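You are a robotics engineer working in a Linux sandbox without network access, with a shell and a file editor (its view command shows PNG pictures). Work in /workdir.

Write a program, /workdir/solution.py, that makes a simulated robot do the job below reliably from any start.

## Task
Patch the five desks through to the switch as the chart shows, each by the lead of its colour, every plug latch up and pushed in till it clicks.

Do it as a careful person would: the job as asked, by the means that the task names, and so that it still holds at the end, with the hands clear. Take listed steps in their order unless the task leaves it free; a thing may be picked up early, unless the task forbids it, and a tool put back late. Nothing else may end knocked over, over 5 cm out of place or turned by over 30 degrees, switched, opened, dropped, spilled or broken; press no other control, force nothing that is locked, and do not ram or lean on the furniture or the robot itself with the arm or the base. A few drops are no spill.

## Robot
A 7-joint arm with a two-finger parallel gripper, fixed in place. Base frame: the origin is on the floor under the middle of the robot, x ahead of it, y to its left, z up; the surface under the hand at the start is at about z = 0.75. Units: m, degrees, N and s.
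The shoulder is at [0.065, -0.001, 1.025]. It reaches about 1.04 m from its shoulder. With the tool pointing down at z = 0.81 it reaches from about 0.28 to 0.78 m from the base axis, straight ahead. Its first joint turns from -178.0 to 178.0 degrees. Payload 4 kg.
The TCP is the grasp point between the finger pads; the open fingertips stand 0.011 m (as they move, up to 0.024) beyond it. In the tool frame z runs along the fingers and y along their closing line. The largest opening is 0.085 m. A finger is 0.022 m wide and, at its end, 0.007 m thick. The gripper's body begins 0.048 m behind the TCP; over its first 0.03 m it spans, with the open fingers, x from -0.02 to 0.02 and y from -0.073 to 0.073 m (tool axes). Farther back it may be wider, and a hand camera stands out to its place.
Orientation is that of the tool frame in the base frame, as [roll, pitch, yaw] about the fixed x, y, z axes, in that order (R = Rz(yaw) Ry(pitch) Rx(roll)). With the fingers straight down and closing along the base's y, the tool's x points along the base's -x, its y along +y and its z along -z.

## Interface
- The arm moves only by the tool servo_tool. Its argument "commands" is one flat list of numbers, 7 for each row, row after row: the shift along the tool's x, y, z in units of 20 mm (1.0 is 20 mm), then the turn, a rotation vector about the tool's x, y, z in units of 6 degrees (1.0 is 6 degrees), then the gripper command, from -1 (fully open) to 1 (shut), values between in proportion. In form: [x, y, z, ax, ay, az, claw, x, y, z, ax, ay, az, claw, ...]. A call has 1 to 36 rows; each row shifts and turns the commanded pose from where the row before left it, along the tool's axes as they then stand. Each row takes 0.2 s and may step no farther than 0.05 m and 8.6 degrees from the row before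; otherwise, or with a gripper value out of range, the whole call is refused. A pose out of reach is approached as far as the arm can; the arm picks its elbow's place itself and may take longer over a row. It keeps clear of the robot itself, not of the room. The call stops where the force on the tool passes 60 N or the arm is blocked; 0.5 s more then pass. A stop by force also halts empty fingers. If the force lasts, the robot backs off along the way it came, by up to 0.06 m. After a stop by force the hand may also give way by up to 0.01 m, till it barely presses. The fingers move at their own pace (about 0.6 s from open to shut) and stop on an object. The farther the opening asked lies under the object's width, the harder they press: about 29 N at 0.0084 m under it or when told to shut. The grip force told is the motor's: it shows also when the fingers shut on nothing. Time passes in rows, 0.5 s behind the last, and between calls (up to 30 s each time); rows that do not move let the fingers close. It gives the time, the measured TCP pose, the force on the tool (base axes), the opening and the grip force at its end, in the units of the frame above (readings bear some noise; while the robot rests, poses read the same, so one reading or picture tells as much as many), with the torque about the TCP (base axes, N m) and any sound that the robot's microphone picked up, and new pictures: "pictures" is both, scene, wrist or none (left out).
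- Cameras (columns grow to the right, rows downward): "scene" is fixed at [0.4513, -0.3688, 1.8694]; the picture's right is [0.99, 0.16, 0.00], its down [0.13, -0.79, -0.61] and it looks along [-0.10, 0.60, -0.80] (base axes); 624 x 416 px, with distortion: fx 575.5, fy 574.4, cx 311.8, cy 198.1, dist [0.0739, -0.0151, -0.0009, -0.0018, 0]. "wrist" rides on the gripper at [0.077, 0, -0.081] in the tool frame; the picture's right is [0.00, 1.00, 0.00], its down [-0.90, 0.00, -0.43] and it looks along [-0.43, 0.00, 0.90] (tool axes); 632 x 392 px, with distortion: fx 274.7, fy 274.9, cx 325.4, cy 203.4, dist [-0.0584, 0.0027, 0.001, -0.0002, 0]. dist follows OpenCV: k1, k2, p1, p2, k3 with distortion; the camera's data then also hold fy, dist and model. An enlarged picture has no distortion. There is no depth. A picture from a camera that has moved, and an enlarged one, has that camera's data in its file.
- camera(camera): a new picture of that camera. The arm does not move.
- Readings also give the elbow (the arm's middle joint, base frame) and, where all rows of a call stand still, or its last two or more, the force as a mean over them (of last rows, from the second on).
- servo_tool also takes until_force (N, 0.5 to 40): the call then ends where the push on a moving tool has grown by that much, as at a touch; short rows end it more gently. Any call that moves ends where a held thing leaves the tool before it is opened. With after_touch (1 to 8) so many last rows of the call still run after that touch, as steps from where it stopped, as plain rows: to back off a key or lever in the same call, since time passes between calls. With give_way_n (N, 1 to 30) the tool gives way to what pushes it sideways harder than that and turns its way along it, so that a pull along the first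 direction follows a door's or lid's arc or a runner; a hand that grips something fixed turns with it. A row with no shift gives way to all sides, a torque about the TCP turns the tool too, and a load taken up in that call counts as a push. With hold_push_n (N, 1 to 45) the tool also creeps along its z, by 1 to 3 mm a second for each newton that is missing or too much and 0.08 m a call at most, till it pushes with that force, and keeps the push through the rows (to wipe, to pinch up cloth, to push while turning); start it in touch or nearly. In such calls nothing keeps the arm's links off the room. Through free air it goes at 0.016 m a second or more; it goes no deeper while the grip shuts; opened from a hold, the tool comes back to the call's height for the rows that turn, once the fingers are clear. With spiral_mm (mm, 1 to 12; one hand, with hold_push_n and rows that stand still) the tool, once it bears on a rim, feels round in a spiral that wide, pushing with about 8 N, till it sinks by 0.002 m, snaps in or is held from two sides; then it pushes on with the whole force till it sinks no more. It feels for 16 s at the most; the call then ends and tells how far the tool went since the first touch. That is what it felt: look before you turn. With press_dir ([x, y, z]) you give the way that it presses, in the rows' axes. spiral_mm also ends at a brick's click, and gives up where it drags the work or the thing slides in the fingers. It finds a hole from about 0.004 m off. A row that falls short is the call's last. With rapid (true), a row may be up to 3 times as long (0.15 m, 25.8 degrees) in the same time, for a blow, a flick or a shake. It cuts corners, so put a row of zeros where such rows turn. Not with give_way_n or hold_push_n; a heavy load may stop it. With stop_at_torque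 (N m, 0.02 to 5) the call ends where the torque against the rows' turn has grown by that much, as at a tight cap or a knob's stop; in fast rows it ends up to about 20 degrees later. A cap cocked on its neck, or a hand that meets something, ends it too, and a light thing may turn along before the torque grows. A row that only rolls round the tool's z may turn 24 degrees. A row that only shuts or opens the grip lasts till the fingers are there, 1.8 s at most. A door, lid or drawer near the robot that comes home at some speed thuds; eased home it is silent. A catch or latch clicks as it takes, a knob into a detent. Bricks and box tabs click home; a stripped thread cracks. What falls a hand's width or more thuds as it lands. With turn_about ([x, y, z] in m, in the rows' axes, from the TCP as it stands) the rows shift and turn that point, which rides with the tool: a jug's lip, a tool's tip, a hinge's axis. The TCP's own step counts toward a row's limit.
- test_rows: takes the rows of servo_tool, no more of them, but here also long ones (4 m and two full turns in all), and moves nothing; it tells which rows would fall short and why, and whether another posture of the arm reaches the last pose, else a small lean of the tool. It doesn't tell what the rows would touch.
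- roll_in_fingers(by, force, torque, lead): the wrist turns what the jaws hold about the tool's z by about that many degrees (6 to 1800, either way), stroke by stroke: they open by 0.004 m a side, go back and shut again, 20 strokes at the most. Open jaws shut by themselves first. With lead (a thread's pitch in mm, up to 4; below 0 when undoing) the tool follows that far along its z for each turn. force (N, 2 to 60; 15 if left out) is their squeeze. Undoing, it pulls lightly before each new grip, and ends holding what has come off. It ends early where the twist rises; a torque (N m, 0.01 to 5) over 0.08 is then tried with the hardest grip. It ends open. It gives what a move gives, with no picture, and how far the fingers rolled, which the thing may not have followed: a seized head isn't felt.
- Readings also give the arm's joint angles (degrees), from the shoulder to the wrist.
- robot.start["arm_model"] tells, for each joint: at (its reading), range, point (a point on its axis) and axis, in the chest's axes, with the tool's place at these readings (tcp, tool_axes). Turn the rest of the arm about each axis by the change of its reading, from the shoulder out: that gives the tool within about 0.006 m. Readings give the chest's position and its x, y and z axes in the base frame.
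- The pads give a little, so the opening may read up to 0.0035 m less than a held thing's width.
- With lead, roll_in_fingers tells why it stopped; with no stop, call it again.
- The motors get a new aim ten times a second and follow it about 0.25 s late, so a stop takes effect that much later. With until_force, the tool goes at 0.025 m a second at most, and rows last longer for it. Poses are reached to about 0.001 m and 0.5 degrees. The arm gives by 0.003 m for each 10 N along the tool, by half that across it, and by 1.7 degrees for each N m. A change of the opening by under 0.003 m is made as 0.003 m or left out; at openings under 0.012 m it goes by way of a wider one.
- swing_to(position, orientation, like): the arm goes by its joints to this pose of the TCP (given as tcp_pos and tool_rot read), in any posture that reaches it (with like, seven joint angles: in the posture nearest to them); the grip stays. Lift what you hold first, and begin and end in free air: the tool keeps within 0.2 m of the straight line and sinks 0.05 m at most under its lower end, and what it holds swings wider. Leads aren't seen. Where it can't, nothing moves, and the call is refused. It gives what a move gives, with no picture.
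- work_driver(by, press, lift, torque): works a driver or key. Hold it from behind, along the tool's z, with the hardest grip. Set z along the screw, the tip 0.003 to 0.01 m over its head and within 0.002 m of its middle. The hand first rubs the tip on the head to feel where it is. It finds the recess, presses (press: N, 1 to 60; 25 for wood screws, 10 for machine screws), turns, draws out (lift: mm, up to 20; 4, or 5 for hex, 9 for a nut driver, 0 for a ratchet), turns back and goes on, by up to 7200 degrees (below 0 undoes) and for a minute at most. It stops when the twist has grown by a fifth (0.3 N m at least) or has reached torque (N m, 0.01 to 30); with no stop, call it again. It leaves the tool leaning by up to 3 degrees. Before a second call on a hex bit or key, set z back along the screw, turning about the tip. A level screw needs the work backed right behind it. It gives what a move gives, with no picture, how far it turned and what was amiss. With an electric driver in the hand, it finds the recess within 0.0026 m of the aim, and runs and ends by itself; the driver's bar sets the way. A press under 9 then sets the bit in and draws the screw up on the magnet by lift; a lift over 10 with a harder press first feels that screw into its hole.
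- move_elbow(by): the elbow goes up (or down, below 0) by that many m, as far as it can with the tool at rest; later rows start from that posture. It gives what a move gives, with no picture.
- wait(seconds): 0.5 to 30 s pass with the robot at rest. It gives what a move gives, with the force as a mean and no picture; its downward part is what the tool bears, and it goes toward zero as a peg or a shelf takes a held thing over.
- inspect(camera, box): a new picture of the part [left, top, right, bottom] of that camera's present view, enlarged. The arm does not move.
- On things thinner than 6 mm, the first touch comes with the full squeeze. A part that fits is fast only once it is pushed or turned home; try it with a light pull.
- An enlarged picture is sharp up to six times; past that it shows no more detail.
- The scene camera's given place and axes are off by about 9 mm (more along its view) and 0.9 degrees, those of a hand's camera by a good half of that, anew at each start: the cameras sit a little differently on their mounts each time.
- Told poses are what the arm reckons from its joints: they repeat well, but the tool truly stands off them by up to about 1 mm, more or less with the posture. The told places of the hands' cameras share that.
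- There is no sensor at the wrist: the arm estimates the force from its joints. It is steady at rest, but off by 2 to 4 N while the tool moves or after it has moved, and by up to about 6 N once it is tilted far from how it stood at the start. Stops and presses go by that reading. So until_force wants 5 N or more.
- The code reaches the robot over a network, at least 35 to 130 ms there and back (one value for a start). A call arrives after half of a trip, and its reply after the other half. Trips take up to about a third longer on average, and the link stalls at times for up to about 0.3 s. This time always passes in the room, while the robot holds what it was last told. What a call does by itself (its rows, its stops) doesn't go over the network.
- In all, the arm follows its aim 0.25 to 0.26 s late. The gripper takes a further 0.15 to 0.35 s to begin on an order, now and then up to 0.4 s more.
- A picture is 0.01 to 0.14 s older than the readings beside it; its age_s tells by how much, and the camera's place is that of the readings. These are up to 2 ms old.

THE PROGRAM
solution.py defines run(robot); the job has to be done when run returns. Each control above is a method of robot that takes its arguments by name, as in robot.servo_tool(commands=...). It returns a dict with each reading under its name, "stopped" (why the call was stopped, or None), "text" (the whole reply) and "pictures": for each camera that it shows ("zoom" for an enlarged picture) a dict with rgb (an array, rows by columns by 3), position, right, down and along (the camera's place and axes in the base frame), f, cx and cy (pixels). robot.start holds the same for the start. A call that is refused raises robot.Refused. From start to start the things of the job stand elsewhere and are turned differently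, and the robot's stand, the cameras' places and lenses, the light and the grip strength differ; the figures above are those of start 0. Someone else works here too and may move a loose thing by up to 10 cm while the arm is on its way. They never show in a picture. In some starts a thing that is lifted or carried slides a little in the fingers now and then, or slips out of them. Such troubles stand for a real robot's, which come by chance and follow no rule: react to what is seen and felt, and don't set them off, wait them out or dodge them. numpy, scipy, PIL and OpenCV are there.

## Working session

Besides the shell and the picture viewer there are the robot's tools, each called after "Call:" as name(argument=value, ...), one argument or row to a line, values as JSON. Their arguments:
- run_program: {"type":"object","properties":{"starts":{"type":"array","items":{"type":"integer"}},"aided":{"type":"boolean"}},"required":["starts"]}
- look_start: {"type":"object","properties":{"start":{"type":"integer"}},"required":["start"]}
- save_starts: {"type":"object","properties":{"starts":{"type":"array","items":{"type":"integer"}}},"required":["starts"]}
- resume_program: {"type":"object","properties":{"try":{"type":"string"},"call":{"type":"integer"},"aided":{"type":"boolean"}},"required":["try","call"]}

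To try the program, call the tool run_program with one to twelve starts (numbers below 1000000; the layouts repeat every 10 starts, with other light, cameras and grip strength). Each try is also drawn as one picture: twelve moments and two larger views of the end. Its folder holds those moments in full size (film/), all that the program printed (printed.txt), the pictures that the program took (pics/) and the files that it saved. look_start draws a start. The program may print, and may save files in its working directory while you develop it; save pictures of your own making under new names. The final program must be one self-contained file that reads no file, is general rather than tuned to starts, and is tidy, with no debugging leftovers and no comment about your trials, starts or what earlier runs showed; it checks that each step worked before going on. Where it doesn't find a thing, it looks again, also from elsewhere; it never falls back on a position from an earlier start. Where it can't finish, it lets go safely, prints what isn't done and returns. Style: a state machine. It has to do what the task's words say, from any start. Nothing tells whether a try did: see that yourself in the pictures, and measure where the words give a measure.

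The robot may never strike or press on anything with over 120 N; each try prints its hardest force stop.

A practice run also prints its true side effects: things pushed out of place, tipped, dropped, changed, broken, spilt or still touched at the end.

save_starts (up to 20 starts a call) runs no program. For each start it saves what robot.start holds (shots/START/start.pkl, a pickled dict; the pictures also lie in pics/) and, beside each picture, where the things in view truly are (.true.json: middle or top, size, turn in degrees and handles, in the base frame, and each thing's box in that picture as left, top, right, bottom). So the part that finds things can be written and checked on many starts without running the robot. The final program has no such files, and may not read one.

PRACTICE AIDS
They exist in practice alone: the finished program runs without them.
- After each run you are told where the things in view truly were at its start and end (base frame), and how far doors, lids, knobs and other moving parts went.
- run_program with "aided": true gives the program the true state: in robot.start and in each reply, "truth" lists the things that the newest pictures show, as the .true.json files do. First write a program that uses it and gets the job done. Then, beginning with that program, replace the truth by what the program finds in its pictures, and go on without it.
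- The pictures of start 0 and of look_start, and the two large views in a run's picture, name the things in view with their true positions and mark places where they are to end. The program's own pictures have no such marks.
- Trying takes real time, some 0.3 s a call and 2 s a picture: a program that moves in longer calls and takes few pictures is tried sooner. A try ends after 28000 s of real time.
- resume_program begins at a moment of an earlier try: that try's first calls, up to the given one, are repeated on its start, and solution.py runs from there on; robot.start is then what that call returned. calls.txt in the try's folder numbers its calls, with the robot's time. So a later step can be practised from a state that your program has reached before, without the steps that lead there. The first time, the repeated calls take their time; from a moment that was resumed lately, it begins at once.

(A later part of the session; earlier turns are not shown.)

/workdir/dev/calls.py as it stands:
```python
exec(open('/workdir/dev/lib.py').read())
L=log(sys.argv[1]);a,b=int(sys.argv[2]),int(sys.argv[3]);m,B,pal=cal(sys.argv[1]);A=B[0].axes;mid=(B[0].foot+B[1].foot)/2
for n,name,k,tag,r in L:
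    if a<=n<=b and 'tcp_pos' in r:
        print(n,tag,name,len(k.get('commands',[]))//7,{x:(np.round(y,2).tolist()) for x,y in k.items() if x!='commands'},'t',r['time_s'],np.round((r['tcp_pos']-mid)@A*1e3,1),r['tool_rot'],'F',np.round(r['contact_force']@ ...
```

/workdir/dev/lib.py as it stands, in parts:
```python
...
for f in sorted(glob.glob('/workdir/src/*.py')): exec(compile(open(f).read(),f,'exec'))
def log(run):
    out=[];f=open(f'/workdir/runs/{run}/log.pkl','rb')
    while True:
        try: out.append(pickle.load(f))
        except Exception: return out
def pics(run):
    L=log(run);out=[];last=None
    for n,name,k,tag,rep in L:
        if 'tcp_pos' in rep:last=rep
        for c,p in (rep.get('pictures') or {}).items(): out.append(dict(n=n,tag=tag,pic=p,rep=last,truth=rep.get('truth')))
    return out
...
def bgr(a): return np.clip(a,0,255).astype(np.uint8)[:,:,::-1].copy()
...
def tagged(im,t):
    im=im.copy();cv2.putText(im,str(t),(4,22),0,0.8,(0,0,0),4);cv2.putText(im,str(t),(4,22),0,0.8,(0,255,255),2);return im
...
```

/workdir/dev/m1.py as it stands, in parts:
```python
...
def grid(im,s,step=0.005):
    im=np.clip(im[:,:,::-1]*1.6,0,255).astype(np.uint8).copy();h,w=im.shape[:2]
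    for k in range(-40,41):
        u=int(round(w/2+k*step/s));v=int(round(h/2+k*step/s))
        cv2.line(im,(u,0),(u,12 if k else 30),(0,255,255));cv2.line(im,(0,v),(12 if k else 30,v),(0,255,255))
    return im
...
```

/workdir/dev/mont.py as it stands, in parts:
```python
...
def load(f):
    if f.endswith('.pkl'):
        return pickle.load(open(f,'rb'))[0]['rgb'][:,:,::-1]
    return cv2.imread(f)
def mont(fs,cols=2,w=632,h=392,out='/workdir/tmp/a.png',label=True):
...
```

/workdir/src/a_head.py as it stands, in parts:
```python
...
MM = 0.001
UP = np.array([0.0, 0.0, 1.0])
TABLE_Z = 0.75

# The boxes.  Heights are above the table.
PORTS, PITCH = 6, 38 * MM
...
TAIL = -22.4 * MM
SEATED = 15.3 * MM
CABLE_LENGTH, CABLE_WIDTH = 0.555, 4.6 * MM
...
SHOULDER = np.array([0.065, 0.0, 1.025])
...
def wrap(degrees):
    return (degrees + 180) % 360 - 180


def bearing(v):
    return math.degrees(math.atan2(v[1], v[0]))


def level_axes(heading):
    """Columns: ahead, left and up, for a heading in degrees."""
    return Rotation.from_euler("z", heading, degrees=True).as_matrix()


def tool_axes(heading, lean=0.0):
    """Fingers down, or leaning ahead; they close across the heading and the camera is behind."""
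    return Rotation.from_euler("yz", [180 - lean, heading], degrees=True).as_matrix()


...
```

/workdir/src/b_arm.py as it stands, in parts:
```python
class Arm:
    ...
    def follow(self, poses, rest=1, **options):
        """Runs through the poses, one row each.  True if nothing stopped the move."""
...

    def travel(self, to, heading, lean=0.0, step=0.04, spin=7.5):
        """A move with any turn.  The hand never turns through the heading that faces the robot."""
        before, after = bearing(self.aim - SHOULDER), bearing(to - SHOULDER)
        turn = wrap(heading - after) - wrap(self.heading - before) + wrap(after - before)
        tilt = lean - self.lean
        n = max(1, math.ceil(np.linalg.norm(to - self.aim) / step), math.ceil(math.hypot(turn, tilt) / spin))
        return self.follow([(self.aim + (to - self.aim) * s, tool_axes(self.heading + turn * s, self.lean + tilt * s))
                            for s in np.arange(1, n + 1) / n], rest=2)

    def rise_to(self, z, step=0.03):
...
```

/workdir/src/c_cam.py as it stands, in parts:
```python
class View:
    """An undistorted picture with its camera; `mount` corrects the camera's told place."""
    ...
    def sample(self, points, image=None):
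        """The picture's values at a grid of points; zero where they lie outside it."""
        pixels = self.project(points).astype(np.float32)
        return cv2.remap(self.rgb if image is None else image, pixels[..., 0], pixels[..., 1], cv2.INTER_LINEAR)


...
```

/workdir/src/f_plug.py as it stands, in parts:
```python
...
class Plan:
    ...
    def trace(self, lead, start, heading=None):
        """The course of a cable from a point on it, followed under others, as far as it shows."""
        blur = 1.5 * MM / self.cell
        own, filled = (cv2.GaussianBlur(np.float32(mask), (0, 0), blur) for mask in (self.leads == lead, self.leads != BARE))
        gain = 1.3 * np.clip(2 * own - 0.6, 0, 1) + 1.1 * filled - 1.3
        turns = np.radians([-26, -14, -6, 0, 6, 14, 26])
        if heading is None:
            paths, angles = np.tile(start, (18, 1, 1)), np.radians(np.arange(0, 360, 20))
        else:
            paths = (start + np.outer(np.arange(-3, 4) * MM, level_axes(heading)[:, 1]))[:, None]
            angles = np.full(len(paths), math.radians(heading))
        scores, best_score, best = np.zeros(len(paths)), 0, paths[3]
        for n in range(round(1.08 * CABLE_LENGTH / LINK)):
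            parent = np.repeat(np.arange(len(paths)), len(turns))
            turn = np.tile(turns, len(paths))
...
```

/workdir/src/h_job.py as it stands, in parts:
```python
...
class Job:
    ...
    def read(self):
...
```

View /workdir/start0/pics/000_scene.png

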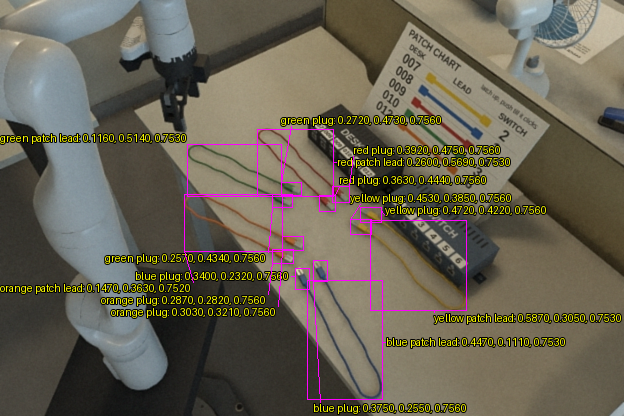

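View /workdir/runs/011_start2/film.png

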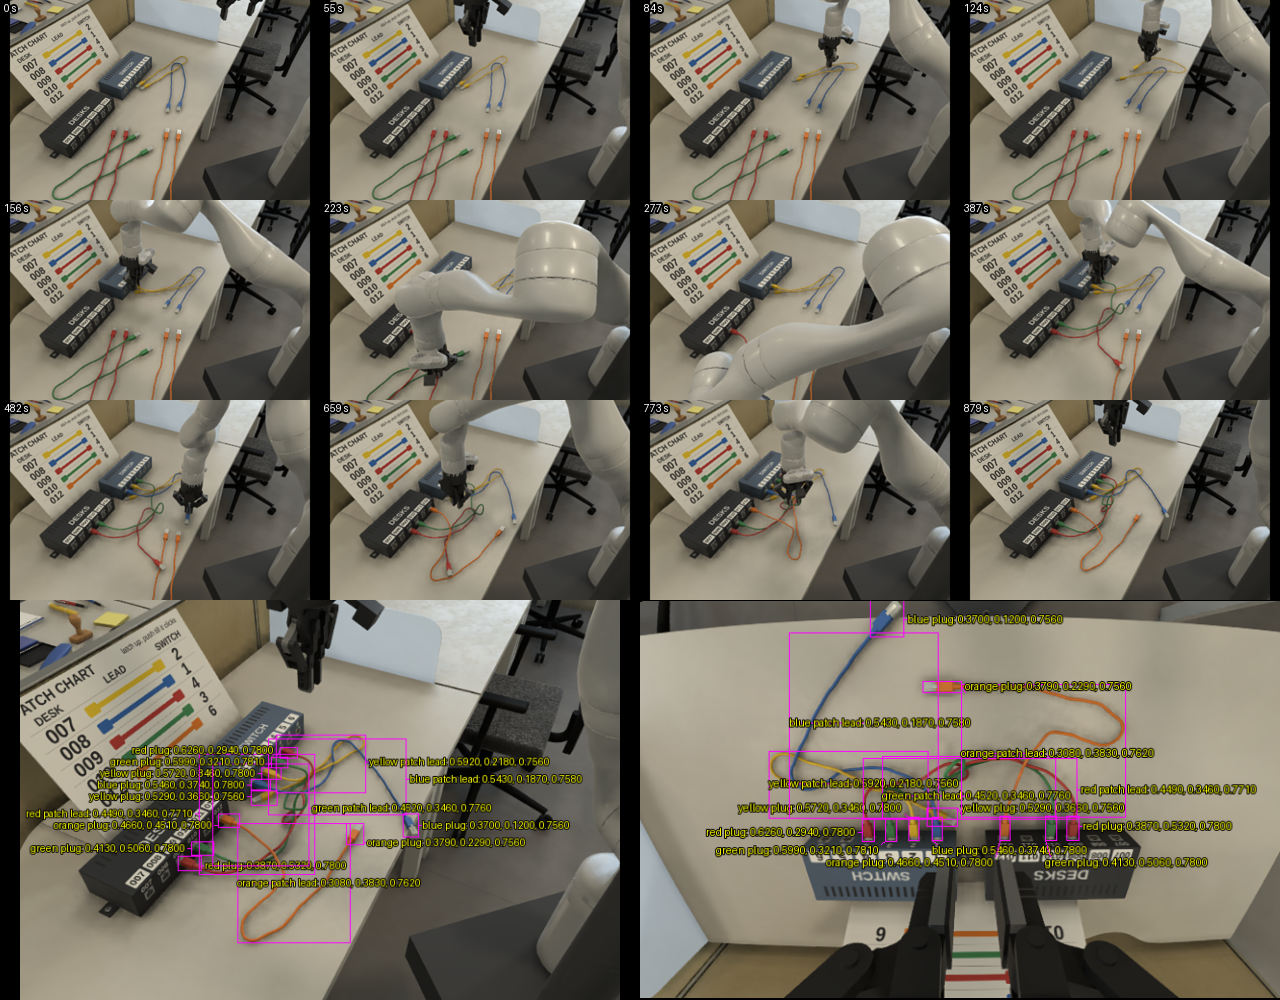

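```bash
cd /workdir && cat runs/011_start0/printed.txt | cut -c1-220; cat > dev/lay.py <<'E'
exec(open('/workdir/dev/lib.py').read())
ims=[]
for s in range(10):
    st=pickle.load(open(f'/workdir/shots/{s}/start.pkl','rb'))
    v=View(st['pictures']['scene'],np.zeros(6))
    T=json.load(open(f'/workdir/shots/{s}/pics/000_scene.true.json'))['things']
    pl=[t for t in T if 'plug' in t['name']]
    c=np.mean([t['centre'] for t in pl],0)
    h=bearing(c)
    A=level_axes(h)
    g=grid(c,-A[:,1],np.arange(-0.42,0.42,0.0015),-A[:,0],np.arange(-0.25,0.25,0.0015))
    ims.append(tagged(bgr(v.sample(g)*1.3),s))
mont(ims,3,560,334)
E
python3 dev/lay.py; cat dev/mont.py
```

```text
    [20] calibrated [ 0.0026 -0.0034 -0.0069  0.0054  0.0054  0.0009] [24, 24] 0.1626
    [24] chart [('007', 49, '2'), ('008', 219, '1'), ('009', 1, '4'), ('010', 141, '3'), ('012', 25, '6')]
[28] t=52 INSPECT yellow lead in 2 P0(0.4799,0.4189,0.7563 y150.0 p0.0 r0.0 s0.90)
    [30] near P0(0.4771,0.4195,0.7565 y151.7 p0.0 r-0.1 s0.78) notch 0.0023 covered False G(gap22 roll-20 run0)
        truth-est [ 1.8  0.2 -0.5] yaw 0.3 tilt 90 q [20.5, 67.7, -76.7, 70.0, -115.5, -85.7, 63.0]
    [33] touched inf [ 0.     -0.0005 -0.0011]
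    [33] GRIP -> CHOOSE
Traceback (most recent call last):
  File "solution.py", line 1397, in run
    j = Dev(Spy(robot)); j.states = open('states.pkl', 'wb'); j.run(); print('time', j.robot.last['time_s'], 'calls', j.robot.n)
                                                              ~~~~~^^
  File "solution.py", line 1008, in run
    state = self.step(state)
  File "solution.py", line 1384, in step
    new = Job.step(s, state)
  File "solution.py", line 1011, in step
    return getattr(self, state.name.lower())()
           ~~~~~~~~~~~~~~~~~~~~~~~~~~~~~~~~~^^
  File "solution.py", line 1090, in choose
    self.plan = self.overview()
                ~~~~~~~~~~~~~^^
  File "solution.py", line 1076, in overview
    self.arm.travel(self.spot(-0.165, 0, 0.35), self.heading)
    ~~~~~~~~~~~~~~~^^^^^^^^^^^^^^^^^^^^^^^^^^^^^^^^^^^^^^^^^^
  File "solution.py", line 144, in travel
    return self.follow([(self.aim + (to - self.aim) * s, tool_axes(self.heading + turn * s, self.lean + tilt * s))
           ~~~~~~~~~~~^^^^^^^^^^^^^^^^^^^^^^^^^^^^^^^^^^^^^^^^^^^^^^^^^^^^^^^^^^^^^^^^^^^^^^^^^^^^^^^^^^^^^^^^^^^^
  File "solution.py", line 112, in follow
    self.note(self.robot.servo_tool(commands=[float(r) for r in rows], **options))
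              ~~~~~~~~~~~~~~~~~~~~~^^^^^^^^^^^^^^^^^^^^^^^^^^^^^^^^^^^^^^^^^^^^^^
  File "solution.py", line 1358, in call
    rep = getattr(s._r, name)(**k); s.n += 1
Refused: row 1 steps farther than a row can; nothing moved
import sys,pickle,cv2,numpy as np
def load(f):
    if f.endswith('.pkl'):
        return pickle.load(open(f,'rb'))[0]['rgb'][:,:,::-1]
    return cv2.imread(f)
def mont(fs,cols=2,w=632,h=392,out='/workdir/tmp/a.png',label=True):
    ims=[]
    for f in fs:
        i=load(f) if isinstance(f,str) else f
        s=min(w/i.shape[1],h/i.shape[0]); i=cv2.resize(i,None,fx=s,fy=s,interpolation=cv2.INTER_AREA if s<1 else cv2.INTER_CUBIC)
        c=np.zeros((h,w,3),np.uint8); c[:i.shape[0],:i.shape[1]]=i[:h,:w]
        if label and isinstance(f,str): cv2.putText(c,f.split('/')[-1],(3,12),0,0.45,(0,255,255),1)
        ims.append(c)
    while len(ims)%cols: ims.append(np.zeros((h,w,3),np.uint8))
    cv2.imwrite(out,np.vstack([np.hstack(ims[i:i+cols]) for i in range(0,len(ims),cols)]))
if __name__=='__main__':
    mont(sys.argv[1:])
```

View /workdir/tmp/a.png

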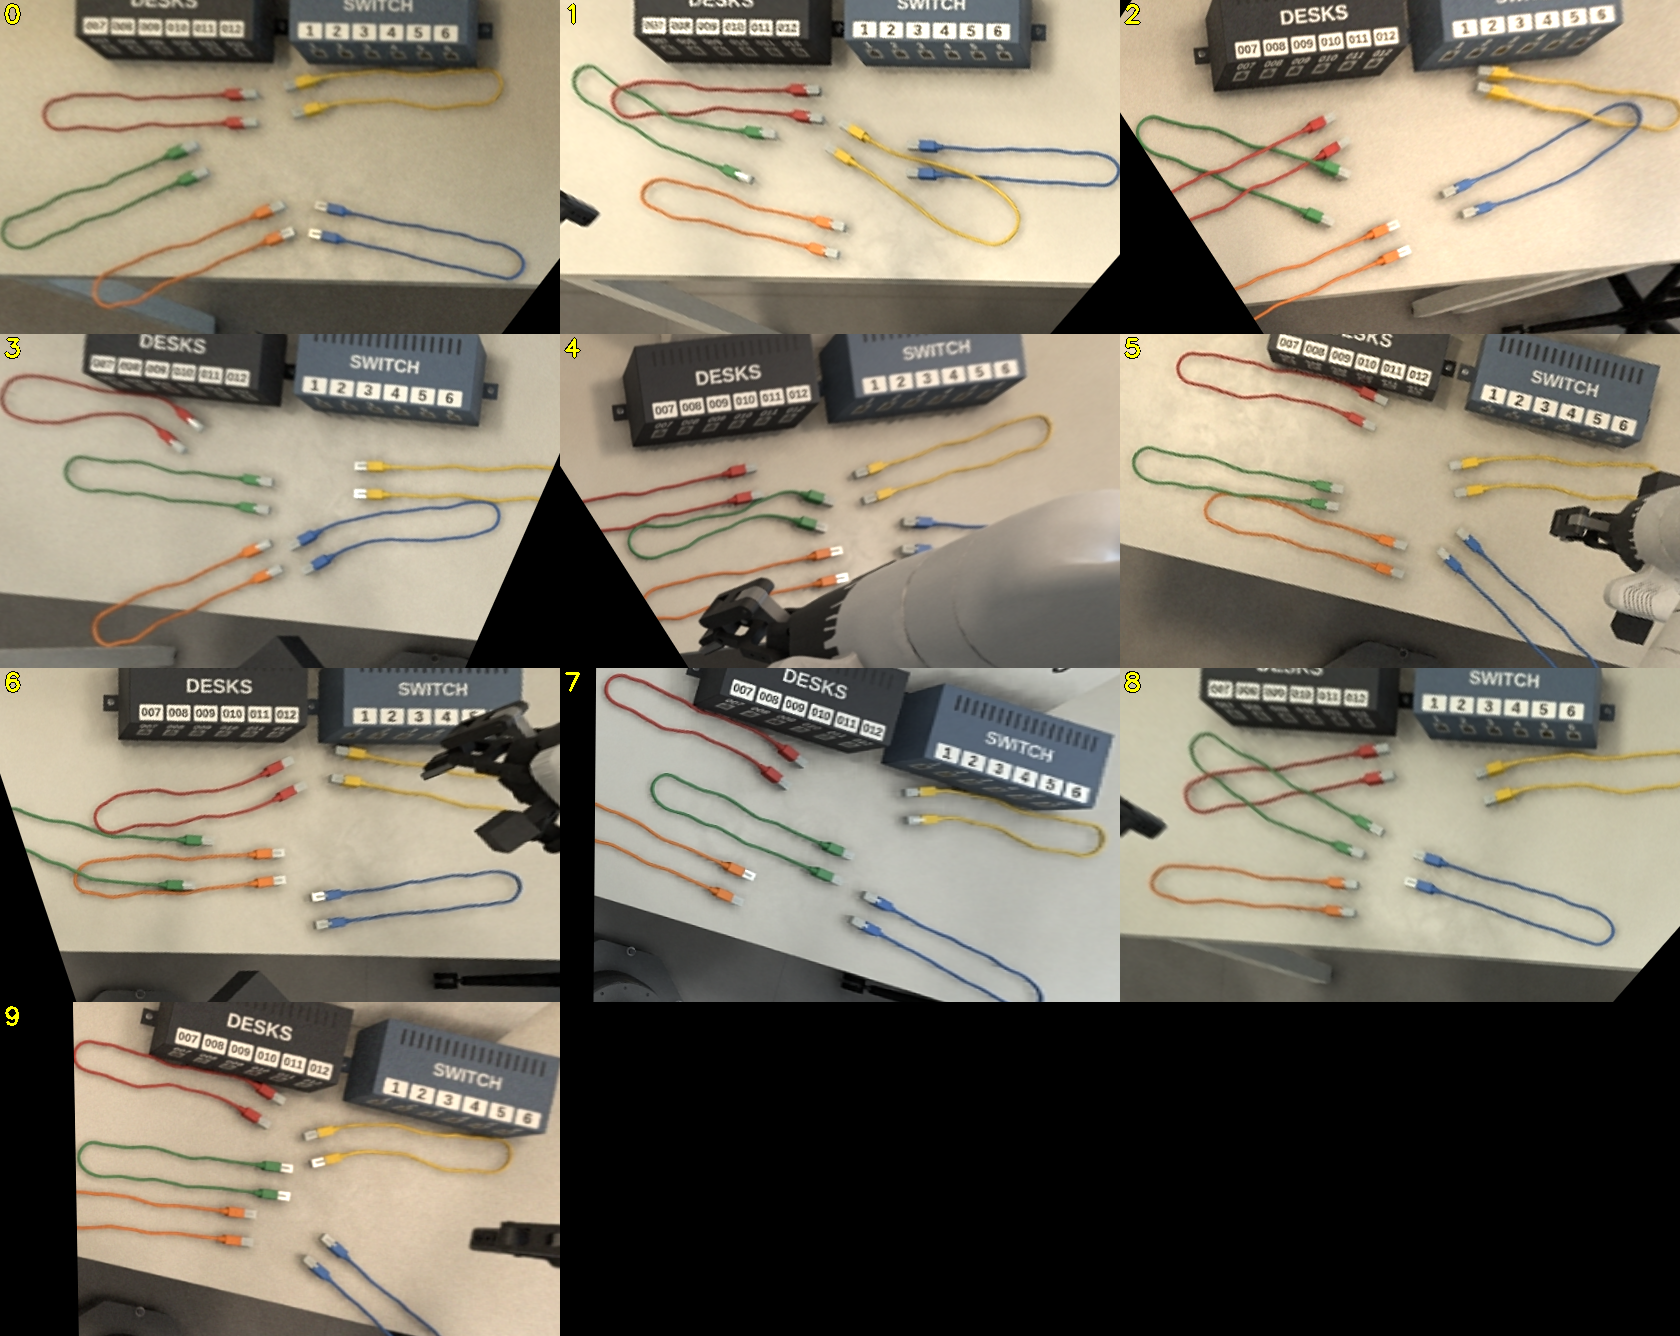

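```bash
cd /workdir && cp -r src tmp/src_011 && python3 - <<'P'
import re
def sub(f,a,b,n=1):
    s=open(f).read(); assert s.count(a)>=1,(f,a); open(f,'w').write(s.replace(a,b) if n==0 else s.replace(a,b,n))
sub('src/a_head.py','SEATED = 15.3 * MM','SEATED = 13.5 * MM')
sub('src/a_head.py','TABLE_Z = 0.75\n','TABLE_Z = 0.75\nLEADS = 5\n')
sub('src/b_arm.py','''    def travel(self, to, heading, lean=0.0, step=0.04, spin=7.5):
        """A move with any turn.  The hand never turns through the heading that faces the robot."""
        before, after = bearing(self.aim - SHOULDER), bearing(to - SHOULDER)
        turn = wrap(heading - after) - wrap(self.heading - before) + wrap(after - before)
        tilt = lean - self.lean
        n = max(1, math.ceil(np.linalg.norm(to - self.aim) / step), math.ceil(math.hypot(turn, tilt) / spin))
        return self.follow([(self.aim + (to - self.aim) * s, tool_axes(self.heading + turn * s, self.lean + tilt * s))
                            for s in np.arange(1, n + 1) / n], rest=2)
''','''    def travel(self, to, heading, lean=0.0, step=0.04, spin=7.5, **options):
        """A move with any turn.  The hand never turns through the heading that faces the robot."""
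        before, after = bearing(self.aim - SHOULDER), bearing(to - SHOULDER)
        turn = wrap(heading - after) - wrap(self.heading - before) + wrap(after - before)
        tilt = lean - self.lean
        roll = Rotation.from_matrix(tool_axes(self.heading, self.lean).T @ self.aim_axes)
        angle = math.hypot(turn, tilt) + math.degrees(roll.magnitude())
        n = max(1, math.ceil(np.linalg.norm(to - self.aim) / step), math.ceil(angle / spin))
        return self.follow([(self.aim + (to - self.aim) * s,
                             tool_axes(self.heading + turn * s, self.lean + tilt * s)
                             @ Rotation.from_rotvec(roll.as_rotvec() * (1 - s)).as_matrix())
                            for s in np.arange(1, n + 1) / n], rest=2, **options)
''')
sub('src/f_plug.py','''        turns = np.radians([-26, -14, -6, 0, 6, 14, 26])
''','''        start, turns = np.append(start[:2], self.middle[2]), np.radians([-26, -14, -6, 0, 6, 14, 26])
''')
P
cat > dev/hook.py <<'E'


# ---------------------------------------------------------------- development only
import pickle, time
class Spy:
    def __init__(s, robot):
        s._r = robot; s.start = robot.start; s.Refused = robot.Refused; s.n = 0; s.truth = robot.start.get('truth'); s.last = robot.start; s.tag=''; s.part = 0; s.log = open('log00.pkl', 'wb')
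    def __getattr__(s, name):
        def call(**k):
            rep = getattr(s._r, name)(**k); s.n += 1
            if 'tcp_pos' in rep: s.last = rep
            if rep.get('pictures') and 'truth' in rep: s.truth = rep['truth']
            if s.log.tell() > 25e6: s.part += 1; s.log = open(f'log{s.part:02d}.pkl', 'wb')
            pickle.dump((s.n, name, k, s.tag, {a: b for a, b in rep.items() if a != 'text'}), s.log); s.log.flush()
            if rep['stopped'] and 'as much as was asked' not in rep['stopped']: print(f'   [{s.n}] STOP', rep['stopped'][:110])
            if rep.get('heard') and rep['heard'] != 'snap': print(f'   [{s.n}] heard', rep['heard'], rep.get('contact_force'))
            return rep
        return call
E
python3 - <<'P'
s=open('/workdir/dev/lib.py').read()
a=s.index('def log(run):');b=s.index('def pics(run):')
s=s[:a]+'''def log(run):
    out=[]
    for name in sorted(glob.glob(f'/workdir/runs/{run}/log*.pkl')):
        f=open(name,'rb')
        while True:
            try: out.append(pickle.load(f))
            except Exception: break
    return out
'''+s[b:]
open('/workdir/dev/lib.py','w').write(s)
P
python3 dev/calls.py 011_start0 0 40 | cut -c1-250 | tail -22; python3 dev/calls.py 010_start2 20 70 | cut -c1-250 | tail -32
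```

```text
1 SURVEY servo_tool 1 {} t 1.8 [-334.   198.4  355. ] [179.9, 0.0, 179.8] F [-0.1  0.1  0.2] T [0.0, -0.03, 0.01] gap 0.022 0.0 q [81.3, 6.9, -1.6, 88.2, 0.2, 84.8, 96.9]  
2 SURVEY swing_to 0 {'position': [0.11, 0.42, 1.12], 'orientation': [-180.0, 0.0, -96.29], 'like': [63.71, 25.0, -30.0, 85.0, -160.0, -75.0, 0.0]} t 13.6 [-289.9  233.9  369.9] [-179.8, 0.2, -96.1] F [2.  0.6 1.7] T [-0.19, 0.17, 0.16] gap 0.022 0.1 
3 SURVEY servo_tool 5 {} t 15.2 [-179.2  223.3  328.9] [179.8, 14.6, -105.4] F [-1.4  0.3  2. ] T [-0.07, -0.2, 0.14] gap 0.022 0.0 q [44.1, 21.8, -44.5, 81.7, -161.2, -68.4, -14.8]  
5 SURVEY servo_tool 9 {} t 17.8 [-364.5  409.1  330.3] [180.0, 14.9, -75.2] F [-0.8 -0.8  0.9] T [0.38, -0.03, 0.31] gap 0.022 0.0 q [69.1, 23.6, -53.3, 82.1, -156.5, -69.5, -18.5]  
7 SURVEY servo_tool 15 {} t 21.6 [-110.6  -29.6  328.7] [-179.9, 14.9, -135.1] F [-0.3  0.7  2. ] T [-0.17, -0.05, 0.16] gap 0.022 0.1 q [20.9, 19.9, -34.1, 81.7, -166.0, -67.1, -10.9]  
9 CALIBRATE servo_tool 8 {} t 23.9 [-59.4 151.2 209.3] [179.9, 24.9, -135.1] F [ 1.3 -0.1  0.7] T [0.0, 0.11, 0.2] gap 0.022 0.1 q [51.0, 29.8, -24.5, 92.0, -145.7, -41.9, -47.4]  
11 CALIBRATE servo_tool 14 {} t 27.6 [ 12.2 165.8 236. ] [179.9, -0.2, -55.3] F [-0.6  1.4  0.6] T [-0.05, -0.33, 0.09] gap 0.022 0.0 q [53.9, 60.4, -44.2, 25.6, -141.9, -100.3, 53.1]  
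13 CALIBRATE servo_tool 22 {} t 32.9 [ -0.5 152.5 256.1] [-180.0, 4.8, 160.0] F [2.3 1.1 1.9] T [-0.21, 0.08, 0.17] gap 0.022 0.1 q [56.9, 53.2, -24.8, 33.0, -155.5, -96.1, -89.7]  
15 CALIBRATE servo_tool 11 {} t 36.0 [   7.3 -174.4  236.5] [-179.9, -0.3, 134.9] F [-0.4  1.8  0.9] T [-0.12, -0.23, 0.15] gap 0.022 0.1 q [23.7, 54.8, -29.9, 34.5, -156.1, -94.4, -85.2]  
17 CALIBRATE servo_tool 15 {} t 39.8 [ -82.4 -150.8  203.8] [-179.9, 30.1, -134.9] F [-0.1  0.3  1.9] T [-0.09, 0.06, -0.03] gap 0.022 0.0 q [-10.3, 32.7, -55.0, 105.1, -136.4, -29.9, -21.5]  
19 CALIBRATE servo_tool 11 {} t 42.9 [  -1.5 -153.1  256.2] [-179.9, 5.1, -74.8] F [ 0.6  1.1 -0.1] T [-0.1, -0.09, 0.2] gap 0.022 0.0 q [14.4, 57.8, -65.3, 40.2, -132.7, -97.2, 53.6]  
21 READ servo_tool 11 {} t 46.0 [-164.4    0.2  350.2] [-180.0, -0.1, -135.1] F [0.9 0.9 1.5] T [-0.16, 0.04, 0.07] gap 0.022 0.1 q [14.7, 30.4, -60.6, 70.5, -153.8, -93.2, -25.2]  
23 READ servo_tool 9 {} t 48.7 [-98.1  -0.4 324.3] [-179.6, 49.9, -134.7] F [-0.3 -2.   3.3] T [-0.17, 0.29, 0.44] gap 0.022 0.0 q [-5.2, 8.9, -61.0, 118.4, -116.8, -14.7, -63.0]  
25 CHOOSE servo_tool 9 {} t 51.6 [-164.8    0.4  350. ] [179.9, 0.1, -134.9] F [ 1.7 -0.7  1.1] T [-0.06, 0.24, 0.14] gap 0.022 0.1 q [11.7, 33.9, -70.0, 70.8, -148.3, -95.1, -29.6]  
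29 INSPECT servo_tool 16 {} t 57.0 [-40.1  17.2 114.5] [-179.8, 0.0, -30.0] F [0.4 0.6 1.6] T [-0.02, -0.04, 0.14] gap 0.022 0.0 q [20.5, 67.7, -76.7, 70.0, -115.5, -85.7, 63.0]  
31 GRIP servo_tool 5 {} t 59.1 [-38.  -27.8  99.8] [-160.1, 0.0, -28.0] F [-0.8  0.1  1.9] T [0.03, 0.05, 0.2] gap 0.022 0.1 q [2.8, 67.0, -80.1, 94.7, -101.0, -62.3, 54.7]  
32 GRIP servo_tool 3 {} t 60.3 [-37.3 -28.2  68.8] [-160.1, 0.1, -28.1] F [-2.   0.8  3.2] T [-0.06, -0.18, 0.1] gap 0.022 0.1 q [3.3, 69.1, -77.2, 95.9, -97.9, -59.5, 52.9]  
33 GRIP servo_tool 12 {'until_force': 7} t 63.3 [-37.4 -28.4  28.1] [-160.0, 0.0, -28.1] F [-2.3  0.3  8.9] T [-0.15, 0.06, 0.21] gap 0.022 0.2 q [4.0, 72.5, -74.0, 97.2, -92.8, -56.7, 49.9]  
34 CHOOSE servo_tool 4 {} t 64.7 [-38.5 -28.4 130.5] [-160.1, 0.1, -28.1] F [-0.6  2.6  1.4] T [-0.19, -0.32, 0.02] gap 0.022 0.1 q [2.4, 64.6, -82.4, 93.0, -104.5, -64.8, 56.9]  
36 CHOOSE servo_tool 3 {} t 75.4 [-29.5 234.9  95.4] [179.8, 0.2, -44.9] F [0.8 1.9 0.4] T [-0.26, -0.03, -0.09] gap 0.0216 0.1 q [76.5, 55.0, 28.3, 60.0, 155.4, -70.4, 84.6]  
37 CHOOSE servo_tool 19 {'until_force': 6.0} t 79.2 [-29.4 234.9  43.4] [-179.9, 0.2, -44.9] F [-0.5  0.9 -0.5] T [-0.15, -0.08, -0.02] gap 0.0216 0.1 q [76.5, 58.3, 27.3, 63.2, 154.0, -63.9, 85.8]  stopped in row 16: the force on the tool changed by
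38 CHOOSE servo_tool 2 {} t 80.2 [-30.3 234.3  94.9] [179.9, 0.1, -44.9] F [0.8 0.1 0.5] T [0.18, 0.19, -0.01] gap 0.0216 0.0 q [76.6, 54.9, 28.4, 60.4, 155.4, -70.1, 84.7]  
39 CHOOSE servo_tool 3 {} t 81.4 [-34.7 234.7  94.7] [179.9, 0.2, -44.9] F [ 1.9 -0.1  1.4] T [-0.03, 0.28, -0.06] gap 0.0216 0.0 q [77.0, 54.3, 28.4, 61.7, 155.4, -69.5, 84.8]  
40 CHOOSE servo_tool 19 {'until_force': 6.0} t 85.3 [-34.7 235.   40.8] [179.9, 0.2, -44.9] F [0.1 0.6 0.8] T [0.09, -0.06, -0.19] gap 0.0216 0.1 q [76.9, 58.1, 27.3, 64.3, 153.9, -63.3, 85.9]  stopped in row 16: the force on the tool changed by as m
41 CHOOSE servo_tool 2 {} t 86.3 [-35.  234.6  95.1] [179.9, 0.1, -44.9] F [0.1 0.4 0.6] T [-0.08, -0.17, -0.1] gap 0.0216 0.1 q [77.1, 54.3, 28.5, 61.7, 155.4, -69.5, 84.8]  
42 CHOOSE servo_tool 3 {} t 87.5 [-39.6 235.3  94.8] [179.9, 0.2, -44.9] F [0.1 0.4 0.3] T [-0.08, -0.12, -0.07] gap 0.0216 0.1 q [77.5, 53.7, 28.5, 63.0, 155.4, -68.8, 84.8]  
43 CHOOSE servo_tool 19 {'until_force': 6.0} t 91.5 [-39.6 235.8  38.2] [-180.0, 0.2, -44.9] F [-1.1  1.1  2.4] T [-0.16, -0.16, 0.05] gap 0.0216 0.0 q [77.3, 57.7, 27.3, 65.8, 153.8, -62.2, 86.1]  stopped in row 17: the force on the tool changed by 
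44 CHOOSE servo_tool 2 {} t 92.5 [-40.6 234.9  94.5] [179.9, 0.1, -44.9] F [ 0.4 -0.8 -1.3] T [0.03, 0.14, 0.02] gap 0.0216 0.0 q [77.6, 53.6, 28.6, 63.3, 155.4, -68.6, 84.9]  
45 CHOOSE servo_tool 3 {} t 93.7 [-44.9 235.   95.2] [-179.9, -0.1, -44.6] F [ 0.6 -0.5 -0.6] T [-0.03, 0.05, 0.02] gap 0.0216 0.2 q [78.2, 53.0, 28.6, 64.7, 155.7, -67.8, 85.1]  
46 CHOOSE servo_tool 19 {'until_force': 6.0} t 98.1 [-45.  235.2  29.1] [-179.9, -0.1, -44.6] F [0.8 1.6 2. ] T [-0.06, -0.09, -0.05] gap 0.0216 0.0 q [77.9, 57.8, 27.2, 67.7, 153.8, -60.3, 86.6]  stopped in row 19: the force on the tool changed by a
47 CHOOSE servo_tool 3 {} t 99.3 [-45.4 235.2  95.3] [-179.9, -0.1, -44.5] F [0.6 1.7 0.8] T [0.01, -0.15, -0.09] gap 0.0216 0.0 q [78.2, 52.9, 28.7, 64.8, 155.7, -67.8, 85.1]  
48 CHOOSE servo_tool 3 {} t 100.5 [-49.9 235.2  95.5] [-179.9, -0.1, -44.6] F [2.1 2.  0.7] T [-0.24, -0.03, 0.02] gap 0.0216 0.2 q [78.6, 52.4, 28.7, 66.0, 155.8, -67.2, 85.2]  
49 CHOOSE servo_tool 19 {'until_force': 6.0} t 105.2 [-50.  234.7  24.5] [-179.9, -0.1, -44.6] F [0.5 0.6 2.5] T [-0.13, -0.03, 0.04] gap 0.0163 0.1 q [78.1, 57.6, 26.9, 69.2, 153.6, -59.1, 86.8]  stopped in row 19: the force on the tool changed by a
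50 CHOOSE servo_tool 3 {} t 106.9 [-49.6 234.7  94.2] [180.0, -0.1, -44.7] F [-0.1 -0.7  0.6] T [0.14, 0.05, 0.07] gap 0.0196 0.0 q [78.5, 52.5, 28.6, 65.9, 155.8, -67.2, 85.1]  
51 CHOOSE servo_tool 1 {} t 108.5 [-49.7 234.7  94.1] [180.0, -0.1, -44.7] F [-0.1 -0.8  0.7] T [0.14, 0.07, 0.07] gap 0.0 31.5 q [78.5, 52.5, 28.6, 65.9, 155.8, -67.2, 85.1]  
52 CHOOSE servo_tool 15 {} t 112.1 [-11.7 235.6  94.8] [180.0, 0.3, -134.7] F [-0.9  0.6  0. ] T [-0.09, -0.06, -0.07] gap 0.0 31.8 q [81.5, 60.7, 46.5, 55.5, 139.6, -77.2, 1.5]  
53 CHOOSE servo_tool 19 {'until_force': 6.0} t 115.9 [-12.5 235.7  42.1] [180.0, 0.3, -134.7] F [0.7 1.7 1.1] T [-0.17, -0.02, -0.02] gap 0.0 30.9 q [81.8, 64.1, 45.2, 58.6, 137.8, -71.5, 3.1]  stopped in row 16: the force on the tool changed by as m
54 CHOOSE servo_tool 2 {} t 116.9 [-12.2 235.   95.6] [-179.9, 0.1, -134.7] F [-1.3  0.6 -0.4] T [0.12, -0.31, -0.2] gap 0.0 31.0 q [81.5, 60.7, 46.5, 55.4, 139.7, -77.4, 1.5]  
55 CHOOSE servo_tool 3 {} t 118.1 [-15.5 235.3  94.8] [180.0, 0.1, -134.7] F [-0.9  0.2  0.4] T [0.17, -0.24, -0.15] gap 0.0 31.3 q [81.9, 60.3, 46.5, 56.3, 139.7, -77.0, 1.7]  
56 CHOOSE servo_tool 19 {'until_force': 6.0} t 122.8 [-15.4 235.3  23.9] [180.0, 0.1, -134.7] F [-0.2  1.6  2.4] T [-0.18, -0.21, 0.04] gap 0.0 30.5 q [81.9, 65.2, 44.6, 59.8, 137.2, -69.6, 3.7]  stopped in row 19: the force on the tool changed by as
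57 CHOOSE servo_tool 3 {} t 124.1 [-15.1 235.3  95.3] [180.0, 0.1, -134.7] F [ 0.7  0.7 -0.3] T [-0.29, -0.07, -0.12] gap 0.0 31.2 q [81.9, 60.3, 46.4, 56.3, 139.8, -77.0, 1.7]  
58 CHOOSE servo_tool 3 {} t 125.3 [-17.6 235.3  94.8] [180.0, 0.1, -134.7] F [0.9 0.6 0.1] T [-0.36, -0.03, -0.07] gap 0.0 31.5 q [82.1, 60.1, 46.5, 57.0, 139.8, -76.6, 1.9]  
59 CHOOSE servo_tool 19 {'until_force': 6.0} t 129.9 [-18.  235.3  23.9] [-179.9, 0.0, -134.7] F [0.8 0.4 2.7] T [-0.12, 0.21, 0.08] gap 0.0 31.1 q [82.1, 65.0, 44.5, 60.4, 137.3, -69.3, 3.9]  stopped in row 19: the force on the tool changed by as mu
60 CHOOSE servo_tool 3 {} t 131.1 [-17.8 235.   94.8] [-179.9, 0.1, -134.7] F [ 0.3 -0.4 -0.6] T [-0.03, 0.12, -0.05] gap 0.0 30.9 q [82.1, 60.0, 46.4, 57.2, 139.9, -76.5, 1.9]  
61 CHOOSE servo_tool 3 {} t 132.3 [-20.7 235.2  95.3] [180.0, 0.1, -134.7] F [ 1.   0.4 -0.3] T [-0.16, 0.11, -0.04] gap 0.0 31.8 q [82.5, 59.7, 46.4, 58.0, 140.0, -76.2, 2.1]  
62 CHOOSE servo_tool 19 {'until_force': 6.0} t 137.0 [-21.6 235.3  23.8] [-179.9, 0.0, -134.7] F [0.1 0.1 2.4] T [0.01, 0.01, -0.01] gap 0.0 31.1 q [82.5, 64.6, 44.4, 61.5, 137.4, -68.7, 4.1]  stopped in row 19: the force on the tool changed by as mu
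63 CHOOSE servo_tool 3 {} t 138.2 [-21.2 235.2  95.1] [-179.9, 0.0, -135.2] F [-0.4  1.3 -0.6] T [0.0, -0.04, -0.26] gap 0.0 31.3 q [82.5, 59.6, 46.4, 58.0, 140.0, -76.3, 1.5]  
64 CHOOSE servo_tool 12 {} t 141.2 [ -21.3 -146.1   94.6] [-180.0, -0.1, -134.6] F [-0.1  0.5  0.1] T [-0.2, 0.06, -0.14] gap 0.0 31.1 q [47.6, 57.8, 44.5, 61.5, 141.9, -74.1, 37.7]  
66 CHOOSE servo_tool 19 {'until_force': 6.0} t 145.5 [ -21.3 -145.4   35.8] [-180.0, -0.1, -134.6] F [-0.6  0.1  1.2] T [0.02, 0.06, -0.03] gap 0.0 28.4 q [47.5, 61.9, 42.8, 64.4, 139.7, -67.7, 39.4]  stopped in row 17: the force on the tool changed 
67 CHOOSE servo_tool 2 {} t 146.4 [ -21.3 -145.4   35.8] [-180.0, -0.1, -134.6] F [-1.6  0.4  3.9] T [0.01, 0.07, -0.02] gap 0.0 28.5 q [47.5, 61.9, 42.8, 64.5, 139.6, -67.6, 39.4]  
69 CHOOSE servo_tool 5 {} t 148.2 [ -41.  -145.4   35.9] [-180.0, 0.1, -134.6] F [ 0.9 -0.2  3.3] T [-0.1, 0.09, 0.01] gap 0.0 30.8 q [48.4, 59.7, 42.7, 70.2, 139.6, -64.8, 41.9]  
```

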